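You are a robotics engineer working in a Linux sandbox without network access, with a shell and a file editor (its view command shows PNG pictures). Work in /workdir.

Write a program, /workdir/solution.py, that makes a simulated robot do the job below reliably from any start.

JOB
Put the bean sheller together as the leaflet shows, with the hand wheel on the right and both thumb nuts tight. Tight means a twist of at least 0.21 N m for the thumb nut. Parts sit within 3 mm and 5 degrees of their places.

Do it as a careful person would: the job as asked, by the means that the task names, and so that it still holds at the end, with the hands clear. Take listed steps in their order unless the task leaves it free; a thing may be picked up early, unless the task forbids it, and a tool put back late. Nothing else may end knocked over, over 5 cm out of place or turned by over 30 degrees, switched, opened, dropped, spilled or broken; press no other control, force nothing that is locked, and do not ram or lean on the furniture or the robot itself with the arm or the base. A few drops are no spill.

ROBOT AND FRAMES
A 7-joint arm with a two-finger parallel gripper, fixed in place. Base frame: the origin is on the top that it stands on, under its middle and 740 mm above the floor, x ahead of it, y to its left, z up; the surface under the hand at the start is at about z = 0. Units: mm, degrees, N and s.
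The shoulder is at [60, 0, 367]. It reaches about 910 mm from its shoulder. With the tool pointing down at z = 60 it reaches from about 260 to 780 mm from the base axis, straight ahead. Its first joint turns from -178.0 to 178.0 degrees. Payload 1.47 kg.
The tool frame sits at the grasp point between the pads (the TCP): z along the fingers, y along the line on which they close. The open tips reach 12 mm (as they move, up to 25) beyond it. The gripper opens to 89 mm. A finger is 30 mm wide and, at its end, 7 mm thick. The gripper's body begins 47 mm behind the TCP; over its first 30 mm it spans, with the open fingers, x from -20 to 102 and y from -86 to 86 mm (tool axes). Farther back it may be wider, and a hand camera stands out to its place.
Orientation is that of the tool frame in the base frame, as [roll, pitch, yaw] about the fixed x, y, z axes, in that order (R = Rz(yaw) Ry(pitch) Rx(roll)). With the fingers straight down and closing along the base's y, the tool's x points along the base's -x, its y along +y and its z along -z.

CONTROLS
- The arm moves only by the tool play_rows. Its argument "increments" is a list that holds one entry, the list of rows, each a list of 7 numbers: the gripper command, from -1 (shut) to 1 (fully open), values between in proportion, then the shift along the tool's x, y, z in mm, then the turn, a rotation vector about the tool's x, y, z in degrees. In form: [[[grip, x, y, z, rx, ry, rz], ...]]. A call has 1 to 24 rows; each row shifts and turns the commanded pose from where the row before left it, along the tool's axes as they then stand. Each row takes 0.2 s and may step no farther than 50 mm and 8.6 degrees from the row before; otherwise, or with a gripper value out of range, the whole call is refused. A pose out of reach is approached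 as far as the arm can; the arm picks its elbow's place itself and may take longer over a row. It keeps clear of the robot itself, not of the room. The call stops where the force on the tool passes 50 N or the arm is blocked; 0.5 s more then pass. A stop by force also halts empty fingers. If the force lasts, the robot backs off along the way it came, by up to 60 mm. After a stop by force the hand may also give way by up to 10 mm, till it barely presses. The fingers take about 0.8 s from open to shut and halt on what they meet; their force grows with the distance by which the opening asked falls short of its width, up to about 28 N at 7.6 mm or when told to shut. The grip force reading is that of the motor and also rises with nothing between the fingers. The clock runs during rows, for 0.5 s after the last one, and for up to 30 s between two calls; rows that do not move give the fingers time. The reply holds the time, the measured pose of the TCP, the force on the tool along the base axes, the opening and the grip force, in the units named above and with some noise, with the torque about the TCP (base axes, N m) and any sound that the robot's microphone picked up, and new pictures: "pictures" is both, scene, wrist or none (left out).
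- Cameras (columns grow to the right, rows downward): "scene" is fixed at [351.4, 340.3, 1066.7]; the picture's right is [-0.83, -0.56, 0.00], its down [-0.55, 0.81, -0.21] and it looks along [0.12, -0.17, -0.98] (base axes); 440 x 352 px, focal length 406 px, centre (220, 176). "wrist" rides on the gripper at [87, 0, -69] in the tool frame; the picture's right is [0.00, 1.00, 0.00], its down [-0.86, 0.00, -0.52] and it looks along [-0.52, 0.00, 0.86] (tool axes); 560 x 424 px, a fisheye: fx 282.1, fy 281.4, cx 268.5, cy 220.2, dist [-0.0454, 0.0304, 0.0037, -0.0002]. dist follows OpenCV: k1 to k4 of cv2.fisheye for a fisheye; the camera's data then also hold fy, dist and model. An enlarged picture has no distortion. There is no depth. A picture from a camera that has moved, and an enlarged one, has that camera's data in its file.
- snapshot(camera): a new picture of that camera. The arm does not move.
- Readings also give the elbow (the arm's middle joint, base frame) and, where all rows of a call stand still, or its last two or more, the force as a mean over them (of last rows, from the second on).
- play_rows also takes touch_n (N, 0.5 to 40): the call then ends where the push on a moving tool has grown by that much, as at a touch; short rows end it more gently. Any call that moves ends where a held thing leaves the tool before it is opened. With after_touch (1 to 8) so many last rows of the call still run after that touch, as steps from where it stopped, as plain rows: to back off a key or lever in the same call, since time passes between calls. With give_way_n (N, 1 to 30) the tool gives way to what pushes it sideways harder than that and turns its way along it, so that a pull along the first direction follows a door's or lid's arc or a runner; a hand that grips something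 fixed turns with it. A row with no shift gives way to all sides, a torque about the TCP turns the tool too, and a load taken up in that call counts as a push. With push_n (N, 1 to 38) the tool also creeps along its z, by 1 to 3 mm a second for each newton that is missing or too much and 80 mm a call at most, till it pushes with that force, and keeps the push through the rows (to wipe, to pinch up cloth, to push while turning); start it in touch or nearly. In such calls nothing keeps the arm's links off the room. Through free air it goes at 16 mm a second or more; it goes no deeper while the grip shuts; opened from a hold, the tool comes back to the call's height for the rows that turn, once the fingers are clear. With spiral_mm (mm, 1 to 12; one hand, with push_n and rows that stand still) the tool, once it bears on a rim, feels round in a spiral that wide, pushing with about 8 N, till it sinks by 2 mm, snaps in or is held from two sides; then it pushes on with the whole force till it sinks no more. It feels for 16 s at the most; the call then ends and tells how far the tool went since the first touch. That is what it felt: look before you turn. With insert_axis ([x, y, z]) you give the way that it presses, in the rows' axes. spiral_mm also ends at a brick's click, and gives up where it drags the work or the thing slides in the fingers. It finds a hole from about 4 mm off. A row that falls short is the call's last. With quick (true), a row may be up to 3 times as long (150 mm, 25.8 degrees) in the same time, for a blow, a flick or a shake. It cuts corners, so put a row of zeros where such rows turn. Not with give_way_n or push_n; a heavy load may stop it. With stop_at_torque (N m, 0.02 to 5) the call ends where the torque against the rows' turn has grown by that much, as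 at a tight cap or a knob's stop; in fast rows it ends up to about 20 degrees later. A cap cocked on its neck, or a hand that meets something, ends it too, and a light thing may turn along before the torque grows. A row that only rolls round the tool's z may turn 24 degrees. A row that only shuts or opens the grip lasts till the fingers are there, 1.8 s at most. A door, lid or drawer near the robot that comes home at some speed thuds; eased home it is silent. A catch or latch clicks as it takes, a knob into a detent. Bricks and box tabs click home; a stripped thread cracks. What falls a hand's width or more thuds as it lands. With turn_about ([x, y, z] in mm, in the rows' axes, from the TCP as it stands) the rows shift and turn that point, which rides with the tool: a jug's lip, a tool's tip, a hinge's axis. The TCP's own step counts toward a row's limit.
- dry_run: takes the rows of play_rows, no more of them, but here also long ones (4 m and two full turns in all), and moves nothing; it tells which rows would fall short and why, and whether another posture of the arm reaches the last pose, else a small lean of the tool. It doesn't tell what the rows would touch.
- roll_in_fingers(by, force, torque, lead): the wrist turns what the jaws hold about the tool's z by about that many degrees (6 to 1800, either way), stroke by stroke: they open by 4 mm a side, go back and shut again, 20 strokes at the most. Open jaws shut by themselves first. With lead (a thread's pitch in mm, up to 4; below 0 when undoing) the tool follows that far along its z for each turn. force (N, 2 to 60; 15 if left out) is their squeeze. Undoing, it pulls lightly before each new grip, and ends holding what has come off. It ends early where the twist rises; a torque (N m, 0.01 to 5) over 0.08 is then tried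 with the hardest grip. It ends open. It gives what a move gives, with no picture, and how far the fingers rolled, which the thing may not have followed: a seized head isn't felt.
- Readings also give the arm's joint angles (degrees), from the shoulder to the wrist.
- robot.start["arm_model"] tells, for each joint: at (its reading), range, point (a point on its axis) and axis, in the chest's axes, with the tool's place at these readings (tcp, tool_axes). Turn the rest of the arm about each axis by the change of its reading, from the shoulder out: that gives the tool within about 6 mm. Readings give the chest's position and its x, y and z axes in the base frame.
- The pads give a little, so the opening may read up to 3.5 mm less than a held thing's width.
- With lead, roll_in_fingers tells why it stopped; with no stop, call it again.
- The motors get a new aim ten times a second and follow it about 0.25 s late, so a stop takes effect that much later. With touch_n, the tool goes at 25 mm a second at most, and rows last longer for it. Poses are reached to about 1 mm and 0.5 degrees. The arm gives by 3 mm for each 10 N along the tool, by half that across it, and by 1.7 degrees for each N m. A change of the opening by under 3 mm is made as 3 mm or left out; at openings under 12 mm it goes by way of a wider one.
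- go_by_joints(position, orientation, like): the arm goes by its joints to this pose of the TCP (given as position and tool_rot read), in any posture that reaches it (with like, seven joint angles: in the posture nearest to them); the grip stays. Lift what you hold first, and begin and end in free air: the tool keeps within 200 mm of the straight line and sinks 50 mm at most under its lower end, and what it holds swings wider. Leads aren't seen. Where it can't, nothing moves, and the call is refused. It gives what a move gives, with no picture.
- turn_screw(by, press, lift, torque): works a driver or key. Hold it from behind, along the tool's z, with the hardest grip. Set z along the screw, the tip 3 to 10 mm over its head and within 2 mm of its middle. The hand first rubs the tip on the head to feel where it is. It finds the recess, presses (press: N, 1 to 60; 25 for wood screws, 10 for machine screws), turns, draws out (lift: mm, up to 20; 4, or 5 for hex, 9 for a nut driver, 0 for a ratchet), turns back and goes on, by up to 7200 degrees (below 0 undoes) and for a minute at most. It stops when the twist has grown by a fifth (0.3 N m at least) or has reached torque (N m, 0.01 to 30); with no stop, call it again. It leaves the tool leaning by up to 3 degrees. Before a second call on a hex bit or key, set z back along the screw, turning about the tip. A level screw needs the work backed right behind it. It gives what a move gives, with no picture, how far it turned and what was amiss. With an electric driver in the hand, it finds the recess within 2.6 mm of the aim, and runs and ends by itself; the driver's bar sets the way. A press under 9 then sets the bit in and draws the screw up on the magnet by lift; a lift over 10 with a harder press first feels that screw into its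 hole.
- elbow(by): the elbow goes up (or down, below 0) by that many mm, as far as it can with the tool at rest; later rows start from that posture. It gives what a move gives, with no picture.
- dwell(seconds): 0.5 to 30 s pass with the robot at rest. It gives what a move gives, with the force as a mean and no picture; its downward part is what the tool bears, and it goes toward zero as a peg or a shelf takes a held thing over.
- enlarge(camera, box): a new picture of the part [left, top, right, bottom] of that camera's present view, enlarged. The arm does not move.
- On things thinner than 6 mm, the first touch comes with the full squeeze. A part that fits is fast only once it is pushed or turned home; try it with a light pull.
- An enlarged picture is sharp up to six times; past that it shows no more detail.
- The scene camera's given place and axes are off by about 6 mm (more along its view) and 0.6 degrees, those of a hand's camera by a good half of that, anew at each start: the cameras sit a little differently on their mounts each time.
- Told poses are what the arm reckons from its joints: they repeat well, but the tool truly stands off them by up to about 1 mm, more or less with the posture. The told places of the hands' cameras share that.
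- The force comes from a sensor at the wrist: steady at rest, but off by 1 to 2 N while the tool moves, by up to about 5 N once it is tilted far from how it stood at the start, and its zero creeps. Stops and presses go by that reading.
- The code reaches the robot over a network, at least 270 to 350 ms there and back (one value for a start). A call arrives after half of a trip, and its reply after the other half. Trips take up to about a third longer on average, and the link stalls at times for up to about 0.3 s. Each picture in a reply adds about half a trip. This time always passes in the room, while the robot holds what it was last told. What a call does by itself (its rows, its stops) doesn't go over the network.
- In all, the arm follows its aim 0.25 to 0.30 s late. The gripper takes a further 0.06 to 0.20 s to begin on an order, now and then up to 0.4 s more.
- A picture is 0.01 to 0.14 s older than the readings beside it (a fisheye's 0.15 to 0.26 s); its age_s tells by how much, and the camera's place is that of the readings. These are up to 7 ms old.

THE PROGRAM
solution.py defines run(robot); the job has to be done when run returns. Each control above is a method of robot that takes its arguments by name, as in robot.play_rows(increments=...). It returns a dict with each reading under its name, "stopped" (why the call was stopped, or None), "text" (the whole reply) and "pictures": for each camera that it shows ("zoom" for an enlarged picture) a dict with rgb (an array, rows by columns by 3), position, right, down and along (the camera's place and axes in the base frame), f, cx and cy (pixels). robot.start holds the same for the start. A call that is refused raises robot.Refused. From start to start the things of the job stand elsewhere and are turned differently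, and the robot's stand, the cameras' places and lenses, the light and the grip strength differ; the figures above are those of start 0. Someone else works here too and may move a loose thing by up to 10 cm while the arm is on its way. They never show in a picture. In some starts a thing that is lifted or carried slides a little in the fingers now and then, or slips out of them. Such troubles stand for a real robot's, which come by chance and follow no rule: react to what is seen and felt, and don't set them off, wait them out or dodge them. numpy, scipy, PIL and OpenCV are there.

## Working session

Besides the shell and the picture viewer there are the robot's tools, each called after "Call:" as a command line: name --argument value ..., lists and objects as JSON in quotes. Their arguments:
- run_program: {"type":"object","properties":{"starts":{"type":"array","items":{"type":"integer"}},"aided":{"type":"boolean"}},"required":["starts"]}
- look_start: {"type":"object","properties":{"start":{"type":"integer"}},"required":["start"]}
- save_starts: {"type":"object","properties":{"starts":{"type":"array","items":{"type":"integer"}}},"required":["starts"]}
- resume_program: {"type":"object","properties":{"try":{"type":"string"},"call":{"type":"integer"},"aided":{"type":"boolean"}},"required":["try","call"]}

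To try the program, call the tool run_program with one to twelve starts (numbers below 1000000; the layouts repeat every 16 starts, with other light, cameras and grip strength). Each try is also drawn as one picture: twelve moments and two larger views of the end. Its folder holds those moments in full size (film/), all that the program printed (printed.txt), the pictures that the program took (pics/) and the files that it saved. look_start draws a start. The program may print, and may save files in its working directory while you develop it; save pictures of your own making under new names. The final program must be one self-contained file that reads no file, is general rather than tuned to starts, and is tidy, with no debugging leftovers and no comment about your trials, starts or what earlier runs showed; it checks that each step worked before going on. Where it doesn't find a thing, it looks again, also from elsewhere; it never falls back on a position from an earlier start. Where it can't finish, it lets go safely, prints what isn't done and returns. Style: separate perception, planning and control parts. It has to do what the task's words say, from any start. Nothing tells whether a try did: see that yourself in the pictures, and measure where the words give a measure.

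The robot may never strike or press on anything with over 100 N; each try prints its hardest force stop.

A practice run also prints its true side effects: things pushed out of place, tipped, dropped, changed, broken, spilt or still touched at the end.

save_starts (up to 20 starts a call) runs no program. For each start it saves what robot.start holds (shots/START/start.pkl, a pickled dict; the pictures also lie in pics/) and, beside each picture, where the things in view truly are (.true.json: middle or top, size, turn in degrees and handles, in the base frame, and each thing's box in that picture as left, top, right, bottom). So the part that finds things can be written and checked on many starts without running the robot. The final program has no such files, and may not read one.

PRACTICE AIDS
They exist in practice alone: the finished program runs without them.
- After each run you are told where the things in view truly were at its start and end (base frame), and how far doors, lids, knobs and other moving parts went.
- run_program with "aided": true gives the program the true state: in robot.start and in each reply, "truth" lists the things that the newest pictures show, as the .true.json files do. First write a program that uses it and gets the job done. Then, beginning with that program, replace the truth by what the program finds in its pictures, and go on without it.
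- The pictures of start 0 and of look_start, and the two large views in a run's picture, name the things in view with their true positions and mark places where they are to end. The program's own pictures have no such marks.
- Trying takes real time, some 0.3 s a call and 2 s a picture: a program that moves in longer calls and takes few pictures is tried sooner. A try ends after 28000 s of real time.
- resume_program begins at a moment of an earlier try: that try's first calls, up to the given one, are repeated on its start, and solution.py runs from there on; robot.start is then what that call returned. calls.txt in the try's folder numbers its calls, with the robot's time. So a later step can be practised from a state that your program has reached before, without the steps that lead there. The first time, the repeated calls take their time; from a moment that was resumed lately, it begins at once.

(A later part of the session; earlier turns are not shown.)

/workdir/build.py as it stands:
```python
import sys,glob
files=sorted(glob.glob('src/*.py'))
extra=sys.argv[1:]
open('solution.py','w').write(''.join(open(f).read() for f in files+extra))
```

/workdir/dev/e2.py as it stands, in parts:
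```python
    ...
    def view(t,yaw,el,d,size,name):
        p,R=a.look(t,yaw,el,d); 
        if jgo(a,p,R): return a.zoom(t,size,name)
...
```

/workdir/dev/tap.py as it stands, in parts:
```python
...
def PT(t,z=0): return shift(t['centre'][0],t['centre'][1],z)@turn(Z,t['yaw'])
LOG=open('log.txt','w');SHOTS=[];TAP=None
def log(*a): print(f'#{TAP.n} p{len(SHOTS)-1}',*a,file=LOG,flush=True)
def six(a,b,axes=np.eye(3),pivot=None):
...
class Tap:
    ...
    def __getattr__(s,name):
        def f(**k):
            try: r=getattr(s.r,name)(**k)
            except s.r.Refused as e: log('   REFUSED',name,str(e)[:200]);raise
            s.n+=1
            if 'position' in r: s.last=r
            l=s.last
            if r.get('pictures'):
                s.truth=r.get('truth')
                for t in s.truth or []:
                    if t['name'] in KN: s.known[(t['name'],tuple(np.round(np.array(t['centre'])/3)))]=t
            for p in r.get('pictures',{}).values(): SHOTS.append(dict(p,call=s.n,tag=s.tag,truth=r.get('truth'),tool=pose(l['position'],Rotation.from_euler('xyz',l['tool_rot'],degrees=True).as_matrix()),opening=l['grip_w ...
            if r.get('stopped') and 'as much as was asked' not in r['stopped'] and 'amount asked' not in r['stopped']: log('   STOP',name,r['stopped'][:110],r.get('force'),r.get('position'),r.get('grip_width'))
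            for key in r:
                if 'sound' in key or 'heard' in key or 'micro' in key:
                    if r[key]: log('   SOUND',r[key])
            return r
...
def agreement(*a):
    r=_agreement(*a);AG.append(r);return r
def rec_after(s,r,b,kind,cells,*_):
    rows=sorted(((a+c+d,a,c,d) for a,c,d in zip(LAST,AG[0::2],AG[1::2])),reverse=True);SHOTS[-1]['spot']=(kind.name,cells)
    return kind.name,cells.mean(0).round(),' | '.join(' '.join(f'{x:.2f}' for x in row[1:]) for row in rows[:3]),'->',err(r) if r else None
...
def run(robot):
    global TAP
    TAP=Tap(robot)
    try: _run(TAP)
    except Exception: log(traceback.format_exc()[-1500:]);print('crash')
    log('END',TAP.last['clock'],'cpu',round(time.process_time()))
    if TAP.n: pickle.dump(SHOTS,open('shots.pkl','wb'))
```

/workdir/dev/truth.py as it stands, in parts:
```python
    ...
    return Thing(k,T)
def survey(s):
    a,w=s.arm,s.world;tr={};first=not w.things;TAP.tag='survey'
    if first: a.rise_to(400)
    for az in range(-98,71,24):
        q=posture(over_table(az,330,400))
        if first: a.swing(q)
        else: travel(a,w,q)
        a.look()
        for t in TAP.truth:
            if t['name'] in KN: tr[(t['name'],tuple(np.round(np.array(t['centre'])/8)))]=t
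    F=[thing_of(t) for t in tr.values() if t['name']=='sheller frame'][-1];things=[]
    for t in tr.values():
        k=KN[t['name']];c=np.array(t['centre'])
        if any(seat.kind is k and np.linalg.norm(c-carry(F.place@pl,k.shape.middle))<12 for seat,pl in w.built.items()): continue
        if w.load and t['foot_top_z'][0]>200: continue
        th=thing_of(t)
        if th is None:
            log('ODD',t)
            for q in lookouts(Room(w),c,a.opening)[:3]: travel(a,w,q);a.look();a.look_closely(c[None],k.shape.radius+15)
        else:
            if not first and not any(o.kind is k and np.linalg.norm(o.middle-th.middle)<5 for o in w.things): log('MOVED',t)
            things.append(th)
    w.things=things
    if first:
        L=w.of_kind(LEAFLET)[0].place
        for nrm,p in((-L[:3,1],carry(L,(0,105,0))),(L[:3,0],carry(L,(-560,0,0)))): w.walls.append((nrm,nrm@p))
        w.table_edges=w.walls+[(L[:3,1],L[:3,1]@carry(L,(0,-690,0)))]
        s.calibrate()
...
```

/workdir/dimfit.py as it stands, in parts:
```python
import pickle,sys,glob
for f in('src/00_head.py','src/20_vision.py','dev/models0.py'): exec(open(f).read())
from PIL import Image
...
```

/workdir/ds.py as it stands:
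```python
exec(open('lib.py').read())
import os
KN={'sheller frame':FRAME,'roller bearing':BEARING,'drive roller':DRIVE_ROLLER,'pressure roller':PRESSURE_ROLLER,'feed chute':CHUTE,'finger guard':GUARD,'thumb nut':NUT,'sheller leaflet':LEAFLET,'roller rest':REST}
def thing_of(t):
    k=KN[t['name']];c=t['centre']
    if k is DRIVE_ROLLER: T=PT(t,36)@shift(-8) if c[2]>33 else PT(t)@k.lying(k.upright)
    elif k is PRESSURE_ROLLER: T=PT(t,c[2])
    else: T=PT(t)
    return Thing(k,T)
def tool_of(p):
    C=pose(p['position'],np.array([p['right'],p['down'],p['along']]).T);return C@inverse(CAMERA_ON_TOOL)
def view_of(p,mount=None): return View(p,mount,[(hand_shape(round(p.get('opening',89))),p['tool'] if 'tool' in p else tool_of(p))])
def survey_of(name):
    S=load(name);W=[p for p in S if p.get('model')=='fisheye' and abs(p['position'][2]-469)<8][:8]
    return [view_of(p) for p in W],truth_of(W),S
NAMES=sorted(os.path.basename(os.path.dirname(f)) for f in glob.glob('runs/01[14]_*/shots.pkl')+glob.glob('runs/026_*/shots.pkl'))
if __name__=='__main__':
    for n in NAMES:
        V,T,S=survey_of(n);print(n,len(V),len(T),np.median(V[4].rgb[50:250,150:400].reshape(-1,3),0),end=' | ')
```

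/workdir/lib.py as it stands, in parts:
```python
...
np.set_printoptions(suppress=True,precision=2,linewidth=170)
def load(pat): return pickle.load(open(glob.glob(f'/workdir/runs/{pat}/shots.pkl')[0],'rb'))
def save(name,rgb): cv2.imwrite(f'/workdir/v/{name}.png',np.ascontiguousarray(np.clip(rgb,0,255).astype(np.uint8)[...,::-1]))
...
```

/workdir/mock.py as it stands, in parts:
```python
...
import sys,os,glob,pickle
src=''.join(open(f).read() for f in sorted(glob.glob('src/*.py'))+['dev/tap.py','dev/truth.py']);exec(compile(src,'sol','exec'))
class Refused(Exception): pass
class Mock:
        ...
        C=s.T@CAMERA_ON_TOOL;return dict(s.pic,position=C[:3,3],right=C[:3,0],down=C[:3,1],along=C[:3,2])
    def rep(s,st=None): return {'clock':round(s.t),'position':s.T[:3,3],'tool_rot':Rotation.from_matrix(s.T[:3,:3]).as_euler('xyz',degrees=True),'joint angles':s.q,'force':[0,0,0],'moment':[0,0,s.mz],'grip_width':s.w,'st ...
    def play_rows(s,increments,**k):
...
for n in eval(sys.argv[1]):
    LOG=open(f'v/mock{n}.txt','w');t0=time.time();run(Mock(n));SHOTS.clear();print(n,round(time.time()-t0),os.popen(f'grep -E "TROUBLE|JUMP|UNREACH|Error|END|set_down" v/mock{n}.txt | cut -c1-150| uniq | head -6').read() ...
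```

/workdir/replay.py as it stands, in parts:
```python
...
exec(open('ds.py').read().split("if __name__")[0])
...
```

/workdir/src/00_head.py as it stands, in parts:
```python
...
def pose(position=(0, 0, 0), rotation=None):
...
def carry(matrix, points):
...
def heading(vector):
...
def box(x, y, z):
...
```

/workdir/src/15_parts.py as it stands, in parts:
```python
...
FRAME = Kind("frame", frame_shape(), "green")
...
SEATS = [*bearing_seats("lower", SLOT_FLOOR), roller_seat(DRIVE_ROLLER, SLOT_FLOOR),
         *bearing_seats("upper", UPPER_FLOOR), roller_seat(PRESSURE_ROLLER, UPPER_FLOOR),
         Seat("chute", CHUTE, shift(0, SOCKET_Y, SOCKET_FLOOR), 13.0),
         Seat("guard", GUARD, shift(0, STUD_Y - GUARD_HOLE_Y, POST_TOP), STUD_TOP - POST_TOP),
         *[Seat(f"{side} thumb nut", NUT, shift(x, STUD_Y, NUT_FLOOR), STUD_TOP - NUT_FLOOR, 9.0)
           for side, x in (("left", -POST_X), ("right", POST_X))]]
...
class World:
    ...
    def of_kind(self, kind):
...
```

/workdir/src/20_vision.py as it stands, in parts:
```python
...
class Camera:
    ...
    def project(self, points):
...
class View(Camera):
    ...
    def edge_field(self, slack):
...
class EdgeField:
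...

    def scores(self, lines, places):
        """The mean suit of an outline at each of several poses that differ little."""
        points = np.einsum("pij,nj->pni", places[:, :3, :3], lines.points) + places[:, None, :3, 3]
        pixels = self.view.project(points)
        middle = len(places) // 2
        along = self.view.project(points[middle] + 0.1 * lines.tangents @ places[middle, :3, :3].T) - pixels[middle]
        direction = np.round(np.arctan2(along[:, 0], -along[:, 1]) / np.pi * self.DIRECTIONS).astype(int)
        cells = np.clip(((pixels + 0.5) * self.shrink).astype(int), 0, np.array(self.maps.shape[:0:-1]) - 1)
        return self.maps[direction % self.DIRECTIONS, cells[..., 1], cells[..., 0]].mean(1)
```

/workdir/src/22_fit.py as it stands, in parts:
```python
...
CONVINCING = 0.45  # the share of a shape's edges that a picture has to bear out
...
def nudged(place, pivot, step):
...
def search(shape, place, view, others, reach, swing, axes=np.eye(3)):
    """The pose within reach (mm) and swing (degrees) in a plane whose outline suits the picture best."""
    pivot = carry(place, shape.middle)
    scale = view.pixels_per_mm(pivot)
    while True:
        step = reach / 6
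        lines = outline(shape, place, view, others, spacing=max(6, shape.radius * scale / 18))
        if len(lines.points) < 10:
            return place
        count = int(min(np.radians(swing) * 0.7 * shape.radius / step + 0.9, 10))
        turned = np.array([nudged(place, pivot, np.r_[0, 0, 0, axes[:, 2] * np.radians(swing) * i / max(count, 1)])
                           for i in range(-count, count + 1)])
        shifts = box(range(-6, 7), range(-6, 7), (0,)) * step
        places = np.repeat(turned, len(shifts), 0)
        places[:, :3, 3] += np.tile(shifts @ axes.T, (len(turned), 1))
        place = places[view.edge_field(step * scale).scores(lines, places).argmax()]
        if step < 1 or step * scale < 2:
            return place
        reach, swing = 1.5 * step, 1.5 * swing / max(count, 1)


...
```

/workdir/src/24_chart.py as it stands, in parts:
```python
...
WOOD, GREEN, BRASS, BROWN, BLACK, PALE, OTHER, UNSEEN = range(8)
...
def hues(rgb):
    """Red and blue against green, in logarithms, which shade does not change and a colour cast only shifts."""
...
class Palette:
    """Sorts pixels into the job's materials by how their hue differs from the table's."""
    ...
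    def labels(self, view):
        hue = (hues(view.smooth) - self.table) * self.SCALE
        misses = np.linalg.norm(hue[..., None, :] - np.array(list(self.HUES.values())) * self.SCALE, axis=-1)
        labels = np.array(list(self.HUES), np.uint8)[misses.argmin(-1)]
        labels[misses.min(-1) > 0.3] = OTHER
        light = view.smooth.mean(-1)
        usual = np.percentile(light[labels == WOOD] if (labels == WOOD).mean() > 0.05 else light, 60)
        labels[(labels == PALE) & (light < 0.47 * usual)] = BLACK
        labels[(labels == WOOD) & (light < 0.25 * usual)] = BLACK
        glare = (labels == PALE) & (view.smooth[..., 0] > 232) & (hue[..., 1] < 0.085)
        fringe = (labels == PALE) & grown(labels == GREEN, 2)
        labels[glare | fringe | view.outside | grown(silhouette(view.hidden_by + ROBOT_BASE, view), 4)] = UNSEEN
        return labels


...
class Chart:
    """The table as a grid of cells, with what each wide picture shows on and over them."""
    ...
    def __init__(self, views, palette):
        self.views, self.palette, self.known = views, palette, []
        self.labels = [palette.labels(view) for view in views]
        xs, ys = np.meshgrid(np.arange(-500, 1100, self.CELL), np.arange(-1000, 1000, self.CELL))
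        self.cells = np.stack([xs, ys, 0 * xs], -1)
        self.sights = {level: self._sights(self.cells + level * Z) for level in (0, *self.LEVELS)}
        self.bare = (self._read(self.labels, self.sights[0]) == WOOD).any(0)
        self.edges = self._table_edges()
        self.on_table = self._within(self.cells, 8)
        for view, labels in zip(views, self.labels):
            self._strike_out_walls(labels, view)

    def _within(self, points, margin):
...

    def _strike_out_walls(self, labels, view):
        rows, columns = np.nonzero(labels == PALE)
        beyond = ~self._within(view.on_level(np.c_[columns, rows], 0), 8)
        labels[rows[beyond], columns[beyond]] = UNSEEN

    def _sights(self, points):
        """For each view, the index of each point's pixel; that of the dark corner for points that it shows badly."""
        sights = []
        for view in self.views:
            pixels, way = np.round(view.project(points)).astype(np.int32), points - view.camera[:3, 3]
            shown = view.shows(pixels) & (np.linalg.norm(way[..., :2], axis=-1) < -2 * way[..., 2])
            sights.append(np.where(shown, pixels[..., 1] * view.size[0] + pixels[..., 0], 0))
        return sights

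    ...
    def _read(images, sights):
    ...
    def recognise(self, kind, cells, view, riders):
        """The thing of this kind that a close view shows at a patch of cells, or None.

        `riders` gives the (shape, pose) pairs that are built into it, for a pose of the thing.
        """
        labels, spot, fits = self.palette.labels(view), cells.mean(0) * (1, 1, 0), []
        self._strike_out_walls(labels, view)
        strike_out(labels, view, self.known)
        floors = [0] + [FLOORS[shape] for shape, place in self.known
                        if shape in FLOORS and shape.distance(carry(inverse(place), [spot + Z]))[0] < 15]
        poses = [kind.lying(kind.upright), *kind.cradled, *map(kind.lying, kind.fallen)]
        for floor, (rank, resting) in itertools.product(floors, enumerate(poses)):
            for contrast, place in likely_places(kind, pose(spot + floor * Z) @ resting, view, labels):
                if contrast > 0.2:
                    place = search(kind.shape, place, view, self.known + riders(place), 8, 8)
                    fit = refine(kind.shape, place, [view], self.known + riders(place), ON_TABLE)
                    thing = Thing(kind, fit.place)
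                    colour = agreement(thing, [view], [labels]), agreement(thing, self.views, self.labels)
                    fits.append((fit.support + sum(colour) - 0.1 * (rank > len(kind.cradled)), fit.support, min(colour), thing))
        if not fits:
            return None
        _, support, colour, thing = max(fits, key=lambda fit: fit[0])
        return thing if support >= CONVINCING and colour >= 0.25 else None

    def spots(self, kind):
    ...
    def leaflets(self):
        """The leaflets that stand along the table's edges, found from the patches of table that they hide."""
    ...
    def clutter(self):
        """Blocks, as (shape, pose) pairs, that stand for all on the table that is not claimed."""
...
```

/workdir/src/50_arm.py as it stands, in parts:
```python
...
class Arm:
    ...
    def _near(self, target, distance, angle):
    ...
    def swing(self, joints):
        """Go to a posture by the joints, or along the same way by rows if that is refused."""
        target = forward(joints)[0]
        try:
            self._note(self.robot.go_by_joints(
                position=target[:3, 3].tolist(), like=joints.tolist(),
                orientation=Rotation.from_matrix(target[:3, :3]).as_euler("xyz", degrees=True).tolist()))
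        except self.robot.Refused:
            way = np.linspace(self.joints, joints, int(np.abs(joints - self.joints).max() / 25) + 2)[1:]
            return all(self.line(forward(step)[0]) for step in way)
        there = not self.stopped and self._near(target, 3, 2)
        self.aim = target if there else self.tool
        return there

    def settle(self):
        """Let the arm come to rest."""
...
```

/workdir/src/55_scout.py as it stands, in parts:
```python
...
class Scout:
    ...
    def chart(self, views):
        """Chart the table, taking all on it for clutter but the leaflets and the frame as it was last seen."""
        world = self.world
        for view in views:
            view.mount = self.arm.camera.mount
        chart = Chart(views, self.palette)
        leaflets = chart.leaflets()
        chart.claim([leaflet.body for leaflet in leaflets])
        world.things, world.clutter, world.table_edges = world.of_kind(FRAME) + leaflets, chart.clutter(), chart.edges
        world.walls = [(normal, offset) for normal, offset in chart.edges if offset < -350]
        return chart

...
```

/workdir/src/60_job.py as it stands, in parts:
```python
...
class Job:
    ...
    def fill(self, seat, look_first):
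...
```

View /workdir/v/a.png

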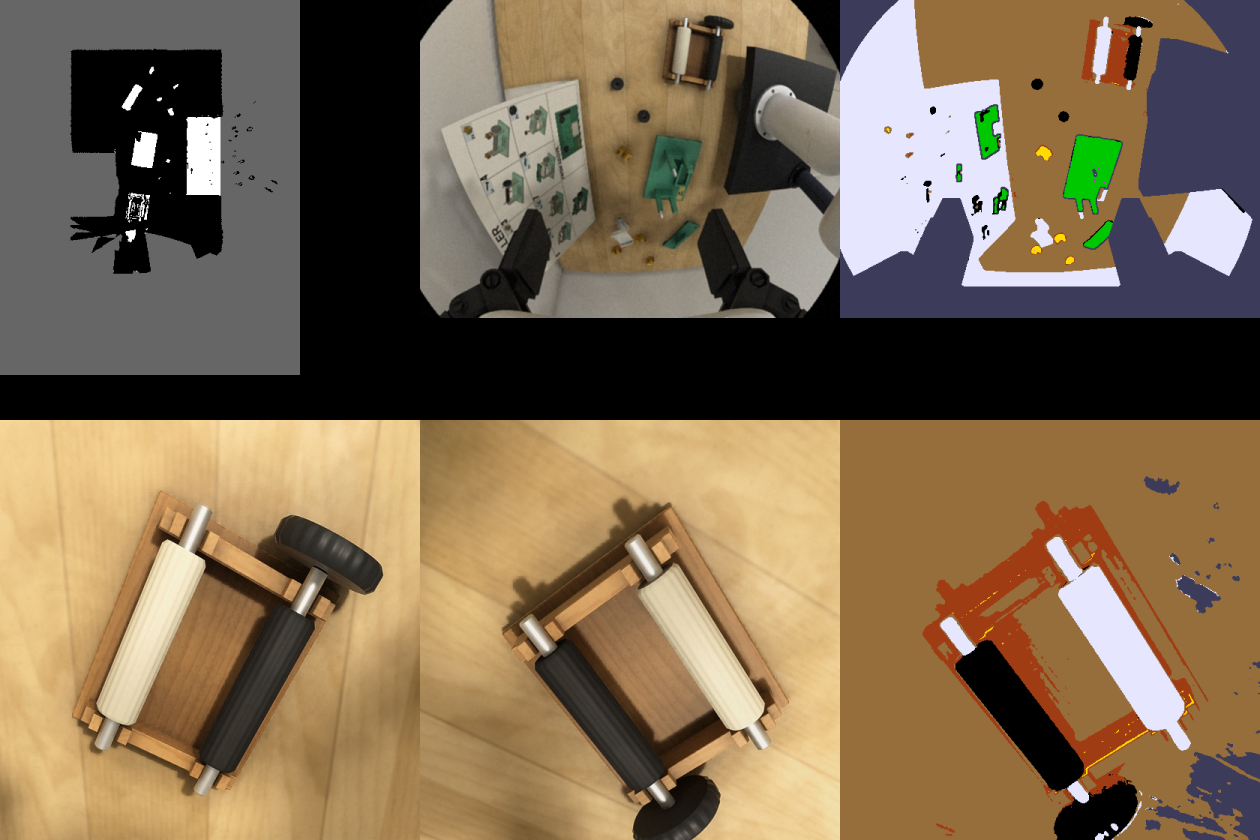

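```bash
cd /workdir && python3 - <<'E'
def sub(path,old,new,count=1):
    s=open(path).read();assert old in s,(path,old[:60]);open(path,'w').write(s.replace(old,new,count))
C='src/24_chart.py'
sub(C,'''        hue = (hues(view.smooth) - self.table) * self.SCALE
        misses = np.linalg.norm(hue[..., None, :] - np.array(list(self.HUES.values())) * self.SCALE, axis=-1)
        labels = np.array(list(self.HUES), np.uint8)[misses.argmin(-1)]
        labels[misses.min(-1) > 0.3] = OTHER
''','''        hue = (hues(view.smooth) - self.table) * self.SCALE
        wood = hue[np.linalg.norm(hue, axis=-1) < 0.07]
        if wood.size > 0.2 * hue.size:
            hue -= np.median(wood, axis=0)
        misses = np.array([np.linalg.norm(hue - self.SCALE * own, axis=-1) for own in self.HUES.values()])
        labels = np.array(list(self.HUES), np.uint8)[misses.argmin(0)]
        labels[misses.min(0) > 0.3] = OTHER
''')
sub(C,'''pixels[..., 0], 0))
''','''pixels[..., 0], 0).astype(np.int32))
''')
sub(C,'''        self.on_table = self._within(self.cells, 8)
''','''        self.on_table = self._within(self.cells, 8)
        self.walls = [edge for edge in self.edges if self._is_wall(*edge)]
''')
sub(C,'''    def _strike_out_walls(''','''    def _is_wall(self, normal, offset):
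        """Whether an edge is far from the robot's side of the table, and more than the limit of sight."""
        beyond = self._within(self.cells, -40) & (self.cells @ normal < offset - 10)
        seen = self._read(self.labels, [sight[beyond] for sight in self.sights[0]])
        return offset < -350 and (seen == PALE).any(0).sum() > 0.3 * beyond.sum()

    def _strike_out_walls(''')
sub(C,'''                    colour = agreement(thing, [view], [labels]), agreement(thing, self.views, self.labels)
                    fits.append((fit.support + sum(colour) - 0.1 * (rank > len(kind.cradled)), fit.support, min(colour), thing))
        if not fits:
            return None
        _, support, colour, thing = max(fits, key=lambda fit: fit[0])
        return thing if support >= CONVINCING and colour >= 0.25 else None
''','''                    merit = fit.support + agreement(thing, [view], [labels]) + agreement(thing, self.views, self.labels)
                    fits.append((merit - 0.1 * (rank > len(kind.cradled)), fit.support, thing))
        merit, support, thing = max(fits, key=lambda fit: fit[0], default=(0, 0, None))
        return thing if merit > 1.4 and support > 0.35 else None
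''')
sub('src/55_scout.py','''        world.things, world.clutter, world.table_edges = world.of_kind(FRAME) + leaflets, chart.clutter(), chart.edges
        world.walls = [(normal, offset) for normal, offset in chart.edges if offset < -350]
''','''        world.things, world.clutter = world.of_kind(FRAME) + leaflets, chart.clutter()
        world.table_edges, world.walls = chart.edges, chart.walls
''')
sub('src/50_arm.py','''        there = not self.stopped and self._near(target, 3, 2)
        self.aim = target if there else self.tool
        return there
''','''        self.aim = self.tool if self.stopped else target
        if not self._near(target, 3, 2):
            self.settle()
        return self._near(target, 3, 2)
''')
T='dev/tap.py'
sub(T,"LOG=open('log.txt','w');SHOTS=[];TAP=None","import resource\nLOG=open('log.txt','w');CALLS=open('calls.pkl','wb');TAP=None")
sub(T,"p{len(SHOTS)-1}","p{TAP.pics-1}")
sub(T,"s.n=0;","s.n=0;s.pics=0;pickle.dump(('start',{},r.start,''),CALLS);")
sub(T,"            s.n+=1\n","""            s.n+=1;pickle.dump((name,k,r,s.tag),CALLS);CALLS.flush()
            if name=='go_by_joints':
                d=np.abs(np.array(r['joint angles'])-k['like']).max();m=np.linalg.norm(np.array(r['position'])-k['position']);dt=r['clock']-s.last['clock']
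                if d>8 or m>2.5 or 'refus' in r['text']: log('   SWING',np.round(s.last['joint angles']),np.round(k['like']),np.round(r['joint angles']),round(m,1),round(dt,1))
""")
s=open(T).read()
a=s.index("            for p in r.get('pictures',{}).values(): SHOTS");b=s.index('\n',a)
s=s[:a]+"            s.pics+=len(r.get('pictures',{}))"+s[b:]
s=s.replace(";SHOTS[-1]['spot']=(kind.name,cells)","").replace("    if TAP.n: pickle.dump(SHOTS,open('shots.pkl','wb'))\n","").replace("round(time.process_time()))","round(time.process_time()),'MB',resource.getrusage(resource.RUSAGE_SELF).ru_maxrss//1024)")
s=s.replace("            except s.r.Refused as e: log(","            except s.r.Refused as e: pickle.dump((name,k,None,s.tag),CALLS);log(")
open(T,'w').write(s)
sub('lib.py',"def load(pat): return pickle.load(open(glob.glob(f'/workdir/runs/{pat}/shots.pkl')[0],'rb'))","""def calls(pat):
    f=open(glob.glob(f'/workdir/runs/{pat}/calls.pkl')[0],'rb')
    while True:
        try: yield pickle.load(f)
        except (EOFError,pickle.UnpicklingError): return
def load(pat):
    if glob.glob(f'/workdir/runs/{pat}/shots.pkl'): return pickle.load(open(glob.glob(f'/workdir/runs/{pat}/shots.pkl')[0],'rb'))
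    S=[];n=-1
    for name,k,r,tag in calls(pat):
        if r is None: continue
        n+=1
        if 'position' in r: l=r
        if n: S+=[dict(p,call=n,tag=tag,truth=r.get('truth'),tool=pose(l['position'],Rotation.from_euler('xyz',l['tool_rot'],degrees=True).as_matrix()),opening=l['grip_width']) for p in r.get('pictures',{}).values()]
    return S""")
E
cat > rp.py <<'E'
# replay a recorded try against the present code: python3 rp.py RUN [extra dev files]
import sys,os,glob,pickle
run_dir=glob.glob(f'/workdir/runs/{sys.argv[1]}')[0]
src=''.join(open(f).read() for f in sorted(glob.glob('/workdir/src/*.py'))+['/workdir/dev/tap.py']+sys.argv[2:])
os.makedirs('/tmp/rp',exist_ok=True);os.chdir('/tmp/rp');open('sol.py','w').write(src)
exec(compile(src,'sol.py','exec'))
class Refused(Exception): pass
class Replay:
    Refused=Refused
    def __init__(s): s.f=open(run_dir+'/calls.pkl','rb');s.start=pickle.load(s.f)[2]
    def __getattr__(s,name):
        def f(**k):
            n,k0,r,tag=pickle.load(s.f)
            if n!=name: raise RuntimeError(f'diverged: {n} {name}')
            if r is None: raise Refused('recorded')
            return r
        return f
run(Replay())
E
cat > s1.py <<'E'
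exec(open('ds.py').read().split("if __name__")[0])
import resource
for s in (128,129,130,131,132,133,134,137,140,141,142):
    S=load(f'027_start{s}');V=[view_of(p) for p in S if p['tag']=='look'];pal=Palette(V[:3]);out=[]
    for W in (V[:3],V[:12]):
        ch=Chart(W,pal);out.append([(round(heading(n)),round(o)) for n,o in ch.walls])
    print(s,len(V),*out,resource.getrusage(resource.RUSAGE_SELF).ru_maxrss//1024)
    if s==128:
        v=view_of(S[17]);L=pal.labels(v);print((L==BROWN).mean())
E
python3 s1.py
```

```text
128 10 [(135, -685), (-135, -1029)] [(135, -688), (-135, -1032)] 241
0.11294642857142857
129 10 [(-179, -635), (-89, -787)] [(180, -636), (-90, -784)] 277
130 10 [(180, -684), (-90, -676)] [(180, -688), (-90, -676)] 277
131 8 [(-179, -683), (-89, -425)] [(-180, -682), (-90, -427)] 277
132 10 [(135, -691), (-135, -1030)] [(136, -693), (-134, -1033)] 277
133 28 [(135, -679), (-135, -814)] [(135, -679), (-135, -823)] 336
134 9 [(180, -684), (-90, -432)] [(180, -692), (-90, -432)] 337
137 10 [(135, -684), (-135, -724)] [(135, -684), (-135, -727)] 338
140 10 [(180, -688)] [(180, -688), (-90, -732)] 338
141 8 [(-180, -686), (-90, -729)] [(180, -684), (-90, -732)] 338
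142 10 [(180, -676), (-90, -824)] [(-179, -684), (-89, -825)] 338
```

```bash
cd /workdir && cat > s1.py <<'E'
import resource
M=lambda:resource.getrusage(resource.RUSAGE_SELF).ru_maxrss//1024
import numpy;print(M());import cv2;print(M());import scipy.spatial;print(M())
exec(open('ds.py').read().split("if __name__")[0]);print('lib',M())
S=load(f'027_start130');V=[view_of(p) for p in S if p['tag']=='look'];pal=Palette(V[:3]);print('views',M())
ch=Chart(V,pal);print('chart',M());ch.leaflets();print('leaf',M());ch.clutter();print('clutter',M())
ch.recognise(FRAME,S[10]['spot'][1],view_of(S[10]),lambda p:[]);print('rec',M())
ch2=Chart(V,pal);print('chart2',M())
print(cv2.getNumThreads())
E
python3 s1.py
```

```text
27
42
77
lib 83
views 135
chart 219
leaf 219
clutter 221
rec 347
chart2 347
2
```

```bash
cd /workdir && python3 - <<'E'
def sub(path,old,new,count=1):
    s=open(path).read();assert old in s,(path,old[:60]);open(path,'w').write(s.replace(old,new,count))
sub('src/22_fit.py','''        turned = np.array([nudged(place, pivot, np.r_[0, 0, 0, axes[:, 2] * np.radians(swing) * i / max(count, 1)])
                           for i in range(-count, count + 1)])
        shifts = box(range(-6, 7), range(-6, 7), (0,)) * step
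        places = np.repeat(turned, len(shifts), 0)
        places[:, :3, 3] += np.tile(shifts @ axes.T, (len(turned), 1))
        place = places[view.edge_field(step * scale).scores(lines, places).argmax()]
''','''        turned = [nudged(place, pivot, np.r_[0, 0, 0, axes[:, 2] * np.radians(swing) * i / max(count, 1)])
                  for i in range(-count, count + 1)]
        shifts = box(range(-6, 7), range(-6, 7), (0,)) * step @ axes.T
        scores = np.array([view.edge_field(step * scale).scores(lines, option, shifts) for option in turned])
        best_turn, best_shift = np.unravel_index(scores.argmax(), scores.shape)
        place = pose(shifts[best_shift]) @ turned[best_turn]
''')
s=open('src/20_vision.py').read()
a=s.index('    def scores(self');
s=s[:a]+'''    def scores(self, lines, place, shifts):
        """The mean suit of an outline for each of several small shifts from a pose."""
        points = carry(place, lines.points)
        along = self.view.project(points + 0.1 * lines.tangents @ place[:3, :3].T) - self.view.project(points)
        direction = np.round(np.arctan2(along[:, 0], -along[:, 1]) / np.pi * self.DIRECTIONS).astype(int)
        pixels = self.view.project(points + shifts[:, None])
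        cells = np.clip(((pixels + 0.5) * self.shrink).astype(int), 0, np.array(self.maps.shape[:0:-1]) - 1)
        return self.maps[direction % self.DIRECTIONS, cells[..., 1], cells[..., 0]].mean(1)
'''
open('src/20_vision.py','w').write(s)
E
python3 s1.py | tail -4; python3 replay.py 014_start106 | cut -c1-100
cat > dev/bear.py <<'E'


def assemble(s):
    for done,seat in enumerate(SEATS[:5]):
        if not s.fill(seat,done==0): return SEATS[done:]
    return SEATS[5:]
Job.assemble=assemble;Job.ATTEMPTS=3
E
python3 - <<'E'
s=open('/workdir/mock.py').read()
s=s.replace("['dev/tap.py','dev/truth.py']","['dev/tap.py','dev/truth.py']").replace(";SHOTS.clear()","")
s=s.replace("'stopped':st}","'stopped':st,'text':''}")
open('/workdir/mock.py','w').write(s)
s=open('/workdir/dev/truth.py').read()
s=s.replace("def survey(s):","def survey(s,needed):")
open('/workdir/dev/truth.py','w').write(s)
E
python3 mock.py "[0]"; grep -E "slide_in" v/mock0.txt | cut -c1-200 | head -3; rm -f calls.pkl
```

```text
clutter 221
rec 249
chart2 291
2
17 [560 560]
frame 1.0s (array([ 1.,  0., -1.]), 0, np.float64(1.0))
guard 0.3s (array([-3., -0., -0.]), 0, np.float64(1.0))
drive roller 0.8s (array([ 1., -0., -0.]), 1, np.float64(1.0))
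pressure roller 0.4s (array([ 1.,  1., -0.]), 181, np.float64(1.0))
roller rest 0.5s (array([ 1.,  0., -0.]), 0, np.float64(1.0))
bearing 1.4s (array([-1.,  0., -0.]), -181, np.float64(1.0))
bearing 1.4s (array([-1.,  0., -0.]), -179, np.float64(1.0))
bearing 1.3s (array([47., 84., -0.]), -222, np.float64(1.0))
bearing 1.3s (array([-1., -0., -0.]), -180, np.float64(1.0))
thumb nut 0.6s (array([ 0.,  0., -0.]), 173, np.float64(1.0))
thumb nut 0.7s (array([ 0.,  0., -0.]), 188, np.float64(1.0))
chute 1.5s (array([-0., -0., -1.]), -180, np.float64(1.0))
The bean sheller is assembled and both thumb nuts are tight.
0 6 #411 p68   set_down [ 366. -257.    0.]
#481 p76 END 638 cpu 6 MB 110

#78 p14   slide_in True aside 0.0 [-0.   0.  -5.6  0.  -0.  -0. ] -3.5:0/0.0 -5.0:0/0.0 -6.5:0/0.0 -8.0:0/0.0 -9.5:0/0.0 -11.0:0/0.0
#126 p20   slide_in True aside 0.0 [ 0.   0.  -5.6  0.  -0.  -0. ] -3.5:0/0.0 -5.0:0/0.0 -6.5:0/0.0 -8.0:0/0.0 -9.5:0/0.0 -11.0:0/0.0
#195 p32   slide_in True aside 0.0 [-0.   0.  -5.6  0.  -0.  -0. ] -3.5:0/0.0 -5.0:0/0.0 -6.5:0/0.0 -8.0:0/0.0 -9.5:0/0.0 -11.0:0/0.0
```

```bash
cd /workdir && printf '\n\nJob.ATTEMPTS=4\n' > dev/few.py && python3 build.py dev/tap.py dev/few.py && python3 -c "import solution" && rm -f calls.pkl
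```

```text
(no output)
```

Call:
run_program --starts '[145,148,149,150,151,152,154,155,158,159]' --aided true

```text
start 145: the program ran to its end; ended at 2097 s after 1257 calls; force stops 2, the hardest at 180 N; side effects: sh chute is still touched; picture: runs/028_start145/film.png
truly, at the start (base frame, mm): sheller frame middle [316.0, 246.0, 63.0], turned -69.0 degrees; roller bearing middle [147.0, 248.0, 14.0], turned 61.0 degrees; roller bearing middle [328.0, 618.0, 14.0], turned -85.0 degrees; roller bearing middle [154.0, 94.0, 14.0], turned 48.0 degrees; roller bearing middle [192.0, 432.0, 14.0], turned -94.0 degrees; drive roller middle [266.0, -93.0, 36.0], turned -78.0 degrees; pressure roller middle [335.0, -70.0, 36.0], turned -78.0 degrees; feed chute middle [212.0, 584.0, 37.0], turned 102.0 degrees; finger guard middle [344.0, 484.0, 18.0], turned 31.0 degrees; thumb nut middle [323.0, 34.0, 9.0], turned -3.0 degrees; thumb nut middle [446.0, -121.0, 9.0], turned -17.0 degrees; sheller leaflet middle [526.0, 169.0, 133.0], turned -90.0 degrees; roller rest middle [299.0, -78.0, 20.0], turned -78.0 degrees
truly, at the end (base frame, mm): sheller frame middle [316.0, 246.0, 63.0], turned -69.0 degrees; roller bearing middle [304.0, 306.0, 86.0], turned 111.0 degrees; roller bearing middle [347.0, 194.0, 86.0], turned 111.0 degrees; roller bearing middle [304.0, 306.0, 58.0], turned -69.0 degrees; drive roller middle [329.0, 243.0, 63.0], turned -69.0 degrees; pressure roller middle [325.0, 250.0, 91.0], turned 111.0 degrees; feed chute middle [571.0, 130.0, 477.0], turned -17.0 degrees; finger guard middle [344.0, 484.0, 18.0], turned 31.0 degrees; thumb nut middle [323.0, 34.0, 9.0], turned -3.0 degrees; thumb nut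 middle [446.0, -121.0, 9.0], turned -17.0 degrees; sheller leaflet middle [554.0, 164.0, 133.0], turned -90.0 degrees
right lower bearing: the fingers missed the bearing
right upper bearing: the arm has no free way
chute: the chute has moved in the fingers
chute: the arm did not get where it was sent
chute: the chute has moved in the fingers
chute: the arm did not get where it was sent
Not done: chute, guard, left thumb nut, right thumb nut

start 148: the program ran to its end; ended at 1879 s after 1232 calls; force stops 0; side effects: none; picture: runs/028_start148/film.png
truly, at the start (base frame, mm): sheller frame middle [507.0, 80.0, 63.0], turned -160.0 degrees; roller bearing middle [745.0, 120.0, 14.0], turned 107.0 degrees; roller bearing middle [636.0, 26.0, 14.0], turned -126.0 degrees; roller bearing middle [453.0, 200.0, 14.0], turned -29.0 degrees; roller bearing middle [543.0, 381.0, 14.0], turned -77.0 degrees; drive roller middle [251.0, 23.0, 22.0], turned 31.0 degrees; pressure roller middle [404.0, -124.0, 36.0], turned -138.0 degrees; feed chute middle [642.0, 297.0, 37.0], turned 175.0 degrees; finger guard middle [836.0, 271.0, 18.0], turned -62.0 degrees; thumb nut middle [535.0, -90.0, 9.0], turned -165.0 degrees; thumb nut middle [491.0, -218.0, 9.0], turned 114.0 degrees; roller rest middle [380.0, -97.0, 20.0], turned -138.0 degrees; sheller leaflet middle [723.0, -98.0, 133.0], turned -137.0 degrees
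truly, at the end (base frame, mm): sheller frame middle [508.0, 80.0, 63.0], turned -160.0 degrees; roller bearing middle [568.0, 91.0, 58.0], turned 20.0 degrees; roller bearing middle [455.0, 50.0, 86.0], turned -160.0 degrees; roller bearing middle [568.0, 91.0, 86.0], turned -160.0 degrees; roller bearing middle [454.0, 51.0, 58.0], turned -161.0 degrees; drive roller middle [504.0, 69.0, 63.0], turned -160.0 degrees; pressure roller middle [511.0, 71.0, 91.0], turned -160.0 degrees; feed chute middle [388.0, 229.0, 37.0], turned 90.0 degrees; finger guard middle [836.0, 271.0, 18.0], turned -62.0 degrees; thumb nut middle [535.0, -90.0, 9.0], turned -165.0 degrees; thumb nut middle [491.0, -218.0, 9.0], turned 114.0 degrees; roller rest middle [380.0, -97.0, 20.0], turned -138.0 degrees
drive roller: the hand met something on its way to the drive roller
right upper bearing: the hand met something on its way to the bearing
chute: the chute has moved in the fingers
chute: the chute has moved in the fingers
chute: the chute has moved in the fingers
chute: the chute has moved in the fingers
Not done: chute, guard, left thumb nut, right thumb nut

start 149: the program ran to its end; ended at 977 s after 591 calls; force stops 1, the hardest at 50 N; side effects: none; picture: runs/028_start149/film.png
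truly, at the start (base frame, mm): sheller frame middle [291.0, 4.0, 63.0], turned 41.0 degrees; roller bearing middle [461.0, 26.0, 14.0], turned 88.0 degrees; roller bearing middle [591.0, -17.0, 14.0], turned 82.0 degrees; roller bearing middle [640.0, 245.0, 14.0], turned 71.0 degrees; roller bearing middle [486.0, 114.0, 14.0], turned 5.0 degrees; drive roller middle [127.0, -178.0, 21.0], turned -119.0 degrees; pressure roller middle [252.0, -222.0, 36.0], turned -130.0 degrees; feed chute middle [543.0, 226.0, 37.0], turned 62.0 degrees; finger guard middle [788.0, 12.0, 18.0], turned 110.0 degrees; thumb nut middle [382.0, -184.0, 9.0], turned 52.0 degrees; thumb nut middle [367.0, -357.0, 9.0], turned 8.0 degrees; sheller leaflet middle [600.0, -215.0, 133.0], turned -137.0 degrees; roller rest middle [225.0, -199.0, 20.0], turned -130.0 degrees
truly, at the end (base frame, mm): sheller frame middle [291.0, 4.0, 63.0], turned 41.0 degrees; roller bearing middle [239.0, -28.0, 86.0], turned -139.0 degrees; roller bearing middle [360.0, 138.0, 10.0], turned -24.0 degrees; drive roller middle [290.0, 16.0, 63.0], turned 41.0 degrees; pressure roller middle [252.0, -222.0, 36.0], turned -130.0 degrees; feed chute middle [543.0, 226.0, 37.0], turned 62.0 degrees; finger guard middle [788.0, 12.0, 18.0], turned 110.0 degrees; thumb nut middle [382.0, -184.0, 9.0], turned 52.0 degrees; thumb nut middle [367.0, -357.0, 9.0], turned 8.0 degrees
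right upper bearing: the fingers missed the bearing
right upper bearing: the bearing slipped out of the fingers
right upper bearing: the bearing is out of reach
right upper bearing: the bearing is out of reach
Not done: right upper bearing, pressure roller, chute, guard, left thumb nut, right thumb nut

start 150: the program ran to its end; ended at 1413 s after 793 calls; force stops 1, the hardest at 54 N; side effects: sh bearing0 is still touched; picture: runs/028_start150/film.png
truly, at the start (base frame, mm): sheller frame middle [289.0, -132.0, 63.0], turned 93.0 degrees; roller bearing middle [359.0, 305.0, 14.0], turned 40.0 degrees; roller bearing middle [396.0, 64.0, 14.0], turned -57.0 degrees; roller bearing middle [279.0, 25.0, 14.0], turned 108.0 degrees; roller bearing middle [200.0, 139.0, 14.0], turned -155.0 degrees; drive roller middle [185.0, -364.0, 36.0], turned -118.0 degrees; pressure roller middle [252.0, -391.0, 36.0], turned -118.0 degrees; feed chute middle [307.0, 211.0, 37.0], turned -5.0 degrees; finger guard middle [489.0, 257.0, 18.0], turned 73.0 degrees; thumb nut middle [398.0, -166.0, 9.0], turned 46.0 degrees; thumb nut middle [393.0, -417.0, 9.0], turned -147.0 degrees; roller rest middle [220.0, -374.0, 20.0], turned -118.0 degrees; sheller leaflet middle [565.0, -175.0, 133.0], turned -89.0 degrees; celery salt jar middle [294.0, -726.0, 41.0], turned -93.0 degrees
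truly, at the end (base frame, mm): sheller frame middle [281.0, -126.0, 63.0], turned 95.0 degrees; roller bearing middle [305.0, 224.0, 414.0], turned 133.0 degrees; roller bearing middle [276.0, -186.0, 58.0], turned 95.0 degrees; roller bearing middle [265.0, -67.0, 90.0], turned 95.0 degrees; roller bearing middle [200.0, 139.0, 14.0], turned -155.0 degrees; drive roller middle [185.0, -364.0, 36.0], turned -118.0 degrees; pressure roller middle [252.0, -391.0, 36.0], turned -118.0 degrees; feed chute middle [307.0, 211.0, 37.0], turned -5.0 degrees; finger guard middle [489.0, 257.0, 18.0], turned 73.0 degrees; thumb nut middle [398.0, -166.0, 9.0], turned 46.0 degrees; thumb nut middle [393.0, -417.0, 9.0], turned -147.0 degrees
right lower bearing: it is not in its place
right lower bearing: the bearing can't go in as it is held
right lower bearing: there is no room to put the bearing down
right lower bearing: there is no room to put the bearing down
Not done: right lower bearing, drive roller, left upper bearing, right upper bearing, pressure roller, chute, guard, left thumb nut, right thumb nut

start 151: the program ran to its end; ended at 1807 s after 1150 calls; force stops 0; side effects: none; picture: runs/028_start151/film.png
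truly, at the start (base frame, mm): sheller frame middle [451.0, 140.0, 63.0], turned 8.0 degrees; roller bearing middle [653.0, 212.0, 14.0], turned 165.0 degrees; roller bearing middle [624.0, 275.0, 14.0], turned 57.0 degrees; roller bearing middle [498.0, -19.0, 14.0], turned -123.0 degrees; roller bearing middle [502.0, 392.0, 14.0], turned 90.0 degrees; drive roller middle [253.0, -77.0, 36.0], turned -138.0 degrees; pressure roller middle [308.0, -125.0, 36.0], turned -138.0 degrees; feed chute middle [564.0, 315.0, 37.0], turned -179.0 degrees; finger guard middle [880.0, 162.0, 18.0], turned 175.0 degrees; thumb nut middle [382.0, -27.0, 9.0], turned -100.0 degrees; thumb nut middle [375.0, -152.0, 9.0], turned -75.0 degrees; roller rest middle [283.0, -98.0, 20.0], turned -138.0 degrees; sheller leaflet middle [657.0, -90.0, 133.0], turned -135.0 degrees; onion powder jar middle [105.0, -354.0, 41.0], turned -128.0 degrees
truly, at the end (base frame, mm): sheller frame middle [451.0, 140.0, 63.0], turned 8.0 degrees; roller bearing middle [509.0, 158.0, 58.0], turned 8.0 degrees; drive roller middle [458.0, 152.0, 63.0], turned 8.0 degrees; feed chute middle [455.0, 111.0, 51.0], turned -172.0 degrees; finger guard middle [449.0, 153.0, 119.0], turned 8.0 degrees; thumb nut middle [387.0, 161.0, 122.0], turned -88.0 degrees; thumb nut middle [506.0, 178.0, 122.0], turned -24.0 degrees; sheller leaflet middle [657.0, -90.0, 133.0], turned -135.0 degrees; roller rest middle [283.0, -98.0, 20.0], turned -138.0 degrees
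left lower bearing: the bearing does not go in
right lower bearing: the bearing slipped out of the fingers
chute: the chute slipped out of the fingers
The bean sheller is assembled and both thumb nuts are tight.

start 152: the program ran to its end; ended at 959 s after 647 calls; force stops 0; side effects: none; picture: runs/028_start152/film.png
truly, at the start (base frame, mm): sheller frame middle [286.0, 217.0, 63.0], turned -6.0 degrees; roller bearing middle [408.0, 576.0, 14.0], turned 69.0 degrees; roller bearing middle [303.0, 613.0, 14.0], turned -179.0 degrees; roller bearing middle [440.0, 259.0, 14.0], turned -116.0 degrees; roller bearing middle [238.0, 453.0, 14.0], turned 98.0 degrees; drive roller middle [190.0, -13.0, 22.0], turned 94.0 degrees; pressure roller middle [314.0, -46.0, 36.0], turned -93.0 degrees; feed chute middle [268.0, 373.0, 37.0], turned -129.0 degrees; finger guard middle [417.0, 484.0, 18.0], turned -151.0 degrees; thumb nut middle [343.0, 95.0, 9.0], turned -128.0 degrees; thumb nut middle [464.0, -57.0, 9.0], turned -95.0 degrees
truly, at the end (base frame, mm): sheller frame middle [286.0, 220.0, 63.0], turned -6.0 degrees; roller bearing middle [347.0, 224.0, 58.0], turned -6.0 degrees; roller bearing middle [227.0, 236.0, 58.0], turned 174.0 degrees; roller bearing middle [227.0, 236.0, 86.0], turned 174.0 degrees; roller bearing middle [347.0, 224.0, 86.0], turned 174.0 degrees; drive roller middle [294.0, 230.0, 63.0], turned -6.0 degrees; pressure roller middle [287.0, 230.0, 91.0], turned -6.0 degrees; feed chute middle [430.0, 193.0, 18.0], turned 110.0 degrees; finger guard middle [417.0, 484.0, 18.0], turned -151.0 degrees; thumb nut middle [343.0, 95.0, 9.0], turned -128.0 degrees; thumb nut middle [464.0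, -57.0, 9.0], turned -95.0 degrees; sheller leaflet middle [576.0, 200.0, 133.0], turned -90.0 degrees
chute: the chute can't go in as it is held
chute: the chute slipped out of the fingers
chute: the chute is out of reach
chute: the chute is out of reach
Not done: chute, guard, left thumb nut, right thumb nut

start 154: the program ran to its end; ended at 1728 s after 989 calls; force stops 5, the hardest at 59 N; side effects: none; picture: runs/028_start154/film.png
truly, at the start (base frame, mm): sheller frame middle [396.0, 130.0, 63.0], turned 36.0 degrees; roller bearing middle [607.0, 164.0, 14.0], turned 172.0 degrees; roller bearing middle [596.0, 74.0, 14.0], turned 104.0 degrees; roller bearing middle [641.0, 236.0, 14.0], turned 147.0 degrees; roller bearing middle [689.0, 320.0, 14.0], turned 105.0 degrees; drive roller middle [251.0, -24.0, 36.0], turned -165.0 degrees; pressure roller middle [278.0, -92.0, 36.0], turned -165.0 degrees; feed chute middle [545.0, 218.0, 37.0], turned 35.0 degrees; finger guard middle [800.0, 312.0, 18.0], turned 27.0 degrees; thumb nut middle [435.0, -114.0, 9.0], turned -145.0 degrees; thumb nut middle [449.0, -294.0, 9.0], turned -15.0 degrees; sheller leaflet middle [658.0, -77.0, 133.0], turned -135.0 degrees; roller rest middle [268.0, -56.0, 20.0], turned -165.0 degrees
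truly, at the end (base frame, mm): sheller frame middle [396.0, 130.0, 63.0], turned 36.0 degrees; roller bearing middle [439.0, 174.0, 58.0], turned 36.0 degrees; roller bearing middle [342.0, 103.0, 58.0], turned -144.0 degrees; roller bearing middle [343.0, 100.0, 106.0], turned 36.0 degrees; roller bearing middle [750.0, 330.0, 16.0], turned 117.0 degrees; drive roller middle [396.0, 143.0, 63.0], turned 36.0 degrees; pressure roller middle [278.0, -92.0, 36.0], turned -165.0 degrees; feed chute middle [545.0, 218.0, 37.0], turned 35.0 degrees; finger guard middle [800.0, 312.0, 18.0], turned 27.0 degrees; thumb nut middle [435.0, -114.0, 9.0], turned -145.0 degrees; thumb nut middle [449.0, -294.0, 9.0], turned -15.0 degrees
right lower bearing: the bearing slipped out of the fingers
right lower bearing: the bearing slipped out of the fingers
left upper bearing: it is not in its place
left upper bearing: the bearing is out of reach
left upper bearing: the bearing is out of reach
left upper bearing: the bearing is out of reach
Not done: left upper bearing, right upper bearing, pressure roller, chute, guard, left thumb nut, right thumb nut

start 155: the program ran to its end; ended at 1137 s after 737 calls; force stops 0; side effects: none; picture: runs/028_start155/film.png
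truly, at the start (base frame, mm): sheller frame middle [316.0, -117.0, 63.0], turned -142.0 degrees; roller bearing middle [620.0, 33.0, 14.0], turned -177.0 degrees; roller bearing middle [246.0, -9.0, 14.0], turned 15.0 degrees; roller bearing middle [238.0, 127.0, 14.0], turned -165.0 degrees; roller bearing middle [518.0, -37.0, 14.0], turned -159.0 degrees; drive roller middle [90.0, -204.0, 36.0], turned -124.0 degrees; pressure roller middle [154.0, -237.0, 36.0], turned -124.0 degrees; feed chute middle [474.0, 123.0, 37.0], turned 115.0 degrees; finger guard middle [698.0, 117.0, 18.0], turned -129.0 degrees; thumb nut middle [176.0, -360.0, 9.0], turned 177.0 degrees; thumb nut middle [135.0, -426.0, 9.0], turned -176.0 degrees; sheller leaflet middle [530.0, -292.0, 133.0], turned -135.0 degrees; roller rest middle [124.0, -217.0, 20.0], turned -124.0 degrees
truly, at the end (base frame, mm): sheller frame middle [316.0, -117.0, 63.0], turned -142.0 degrees; roller bearing middle [275.0, -162.0, 86.0], turned 38.0 degrees; roller bearing middle [369.0, -88.0, 86.0], turned 38.0 degrees; roller bearing middle [369.0, -88.0, 58.0], turned -142.0 degrees; drive roller middle [315.0, -130.0, 63.0], turned -142.0 degrees; pressure roller middle [321.0, -126.0, 91.0], turned -142.0 degrees; feed chute middle [385.0, 84.0, 18.0], turned 121.0 degrees; finger guard middle [698.0, 117.0, 18.0], turned -129.0 degrees; thumb nut middle [176.0, -360.0, 9.0], turned 177.0 degrees; thumb nut middle [135.0, -426.0, 9.0], turned -176.0 degrees
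left lower bearing: the bearing slipped out of the fingers
chute: the fingers missed the chute
chute: the chute is out of reach
chute: the chute is out of reach
chute: the chute is out of reach
Not done: chute, guard, left thumb nut, right thumb nut

start 158: the program ran to its end; ended at 2411 s after 1565 calls; force stops 0; side effects: none; picture: runs/028_start158/film.png
truly, at the start (base frame, mm): sheller frame middle [322.0, 250.0, 63.0], turned -90.0 degrees; roller bearing middle [296.0, 404.0, 14.0], turned 49.0 degrees; roller bearing middle [437.0, 254.0, 14.0], turned 126.0 degrees; roller bearing middle [351.0, 114.0, 14.0], turned -163.0 degrees; roller bearing middle [208.0, 350.0, 14.0], turned -147.0 degrees; drive roller middle [320.0, -13.0, 36.0], turned -117.0 degrees; pressure roller middle [388.0, -38.0, 36.0], turned -117.0 degrees; feed chute middle [403.0, 408.0, 37.0], turned -7.0 degrees; finger guard middle [421.0, 654.0, 18.0], turned 70.0 degrees; thumb nut middle [443.0, 197.0, 9.0], turned 114.0 degrees; thumb nut middle [428.0, 106.0, 9.0], turned 148.0 degrees; sheller leaflet middle [576.0, 250.0, 133.0], turned -90.0 degrees; roller rest middle [355.0, -22.0, 20.0], turned -117.0 degrees
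truly, at the end (base frame, mm): sheller frame middle [322.0, 250.0, 63.0], turned -90.0 degrees; roller bearing middle [332.0, 190.0, 58.0], turned -90.0 degrees; roller bearing middle [332.0, 190.0, 86.0], turned -90.0 degrees; roller bearing middle [331.0, 310.0, 86.0], turned 91.0 degrees; roller bearing middle [331.0, 310.0, 58.0], turned 90.0 degrees; drive roller middle [332.0, 242.0, 63.0], turned -90.0 degrees; pressure roller middle [331.0, 250.0, 91.0], turned 90.0 degrees; feed chute middle [164.0, 387.0, 37.0], turned 0.0 degrees; finger guard middle [421.0, 654.0, 18.0], turned 70.0 degrees; thumb nut middle [443.0, 197.0, 9.0], turned 114.0 degrees; thumb nut middle [428.0, 106.0, 9.0], turned 148.0 degrees
right lower bearing: the fingers missed the bearing
right upper bearing: it stands 6 mm too high
right upper bearing: it stands 4 mm too high
chute: the chute has moved in the fingers
chute: the chute has moved in the fingers
chute: the chute has moved in the fingers
chute: the chute has moved in the fingers
Not done: chute, guard, left thumb nut, right thumb nut

start 159: the program ran to its end; ended at 1202 s after 728 calls; force stops 0; side effects: none; picture: runs/028_start159/film.png
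truly, at the start (base frame, mm): sheller frame middle [350.0, 175.0, 63.0], turned 99.0 degrees; roller bearing middle [380.0, 437.0, 14.0], turned 85.0 degrees; roller bearing middle [421.0, 370.0, 14.0], turned 26.0 degrees; roller bearing middle [346.0, 340.0, 14.0], turned -174.0 degrees; roller bearing middle [214.0, 292.0, 14.0], turned 7.0 degrees; drive roller middle [240.0, -85.0, 36.0], turned -74.0 degrees; pressure roller middle [307.0, -58.0, 36.0], turned -74.0 degrees; feed chute middle [242.0, 374.0, 37.0], turned -154.0 degrees; finger guard middle [494.0, 531.0, 18.0], turned -153.0 degrees; thumb nut middle [383.0, -49.0, 9.0], turned 175.0 degrees; thumb nut middle [464.0, -22.0, 9.0], turned -175.0 degrees; sheller leaflet middle [582.0, 227.0, 133.0], turned -90.0 degrees
truly, at the end (base frame, mm): sheller frame middle [350.0, 175.0, 63.0], turned 99.0 degrees; roller bearing middle [331.0, 232.0, 58.0], turned 99.0 degrees; roller bearing middle [421.0, 370.0, 14.0], turned 26.0 degrees; roller bearing middle [350.0, 114.0, 58.0], turned 100.0 degrees; roller bearing middle [214.0, 292.0, 14.0], turned 7.0 degrees; drive roller middle [339.0, 181.0, 63.0], turned 99.0 degrees; pressure roller middle [308.0, -58.0, 36.0], turned -74.0 degrees; feed chute middle [242.0, 374.0, 37.0], turned -154.0 degrees; finger guard middle [494.0, 531.0, 18.0], turned -153.0 degrees; thumb nut middle [383.0, -49.0, 9.0], turned 175.0 degrees; thumb nut middle [464.0, -22.0, 9.0], turned -175.0 degrees
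right lower bearing: the fingers missed the bearing
drive roller: the drive roller slipped out of the fingers
drive roller: the drive roller slipped out of the fingers
drive roller: the drive roller is out of reach
drive roller: the drive roller is out of reach
Not done: drive roller, left upper bearing, right upper bearing, pressure roller, chute, guard, left thumb nut, right thumb nut
```

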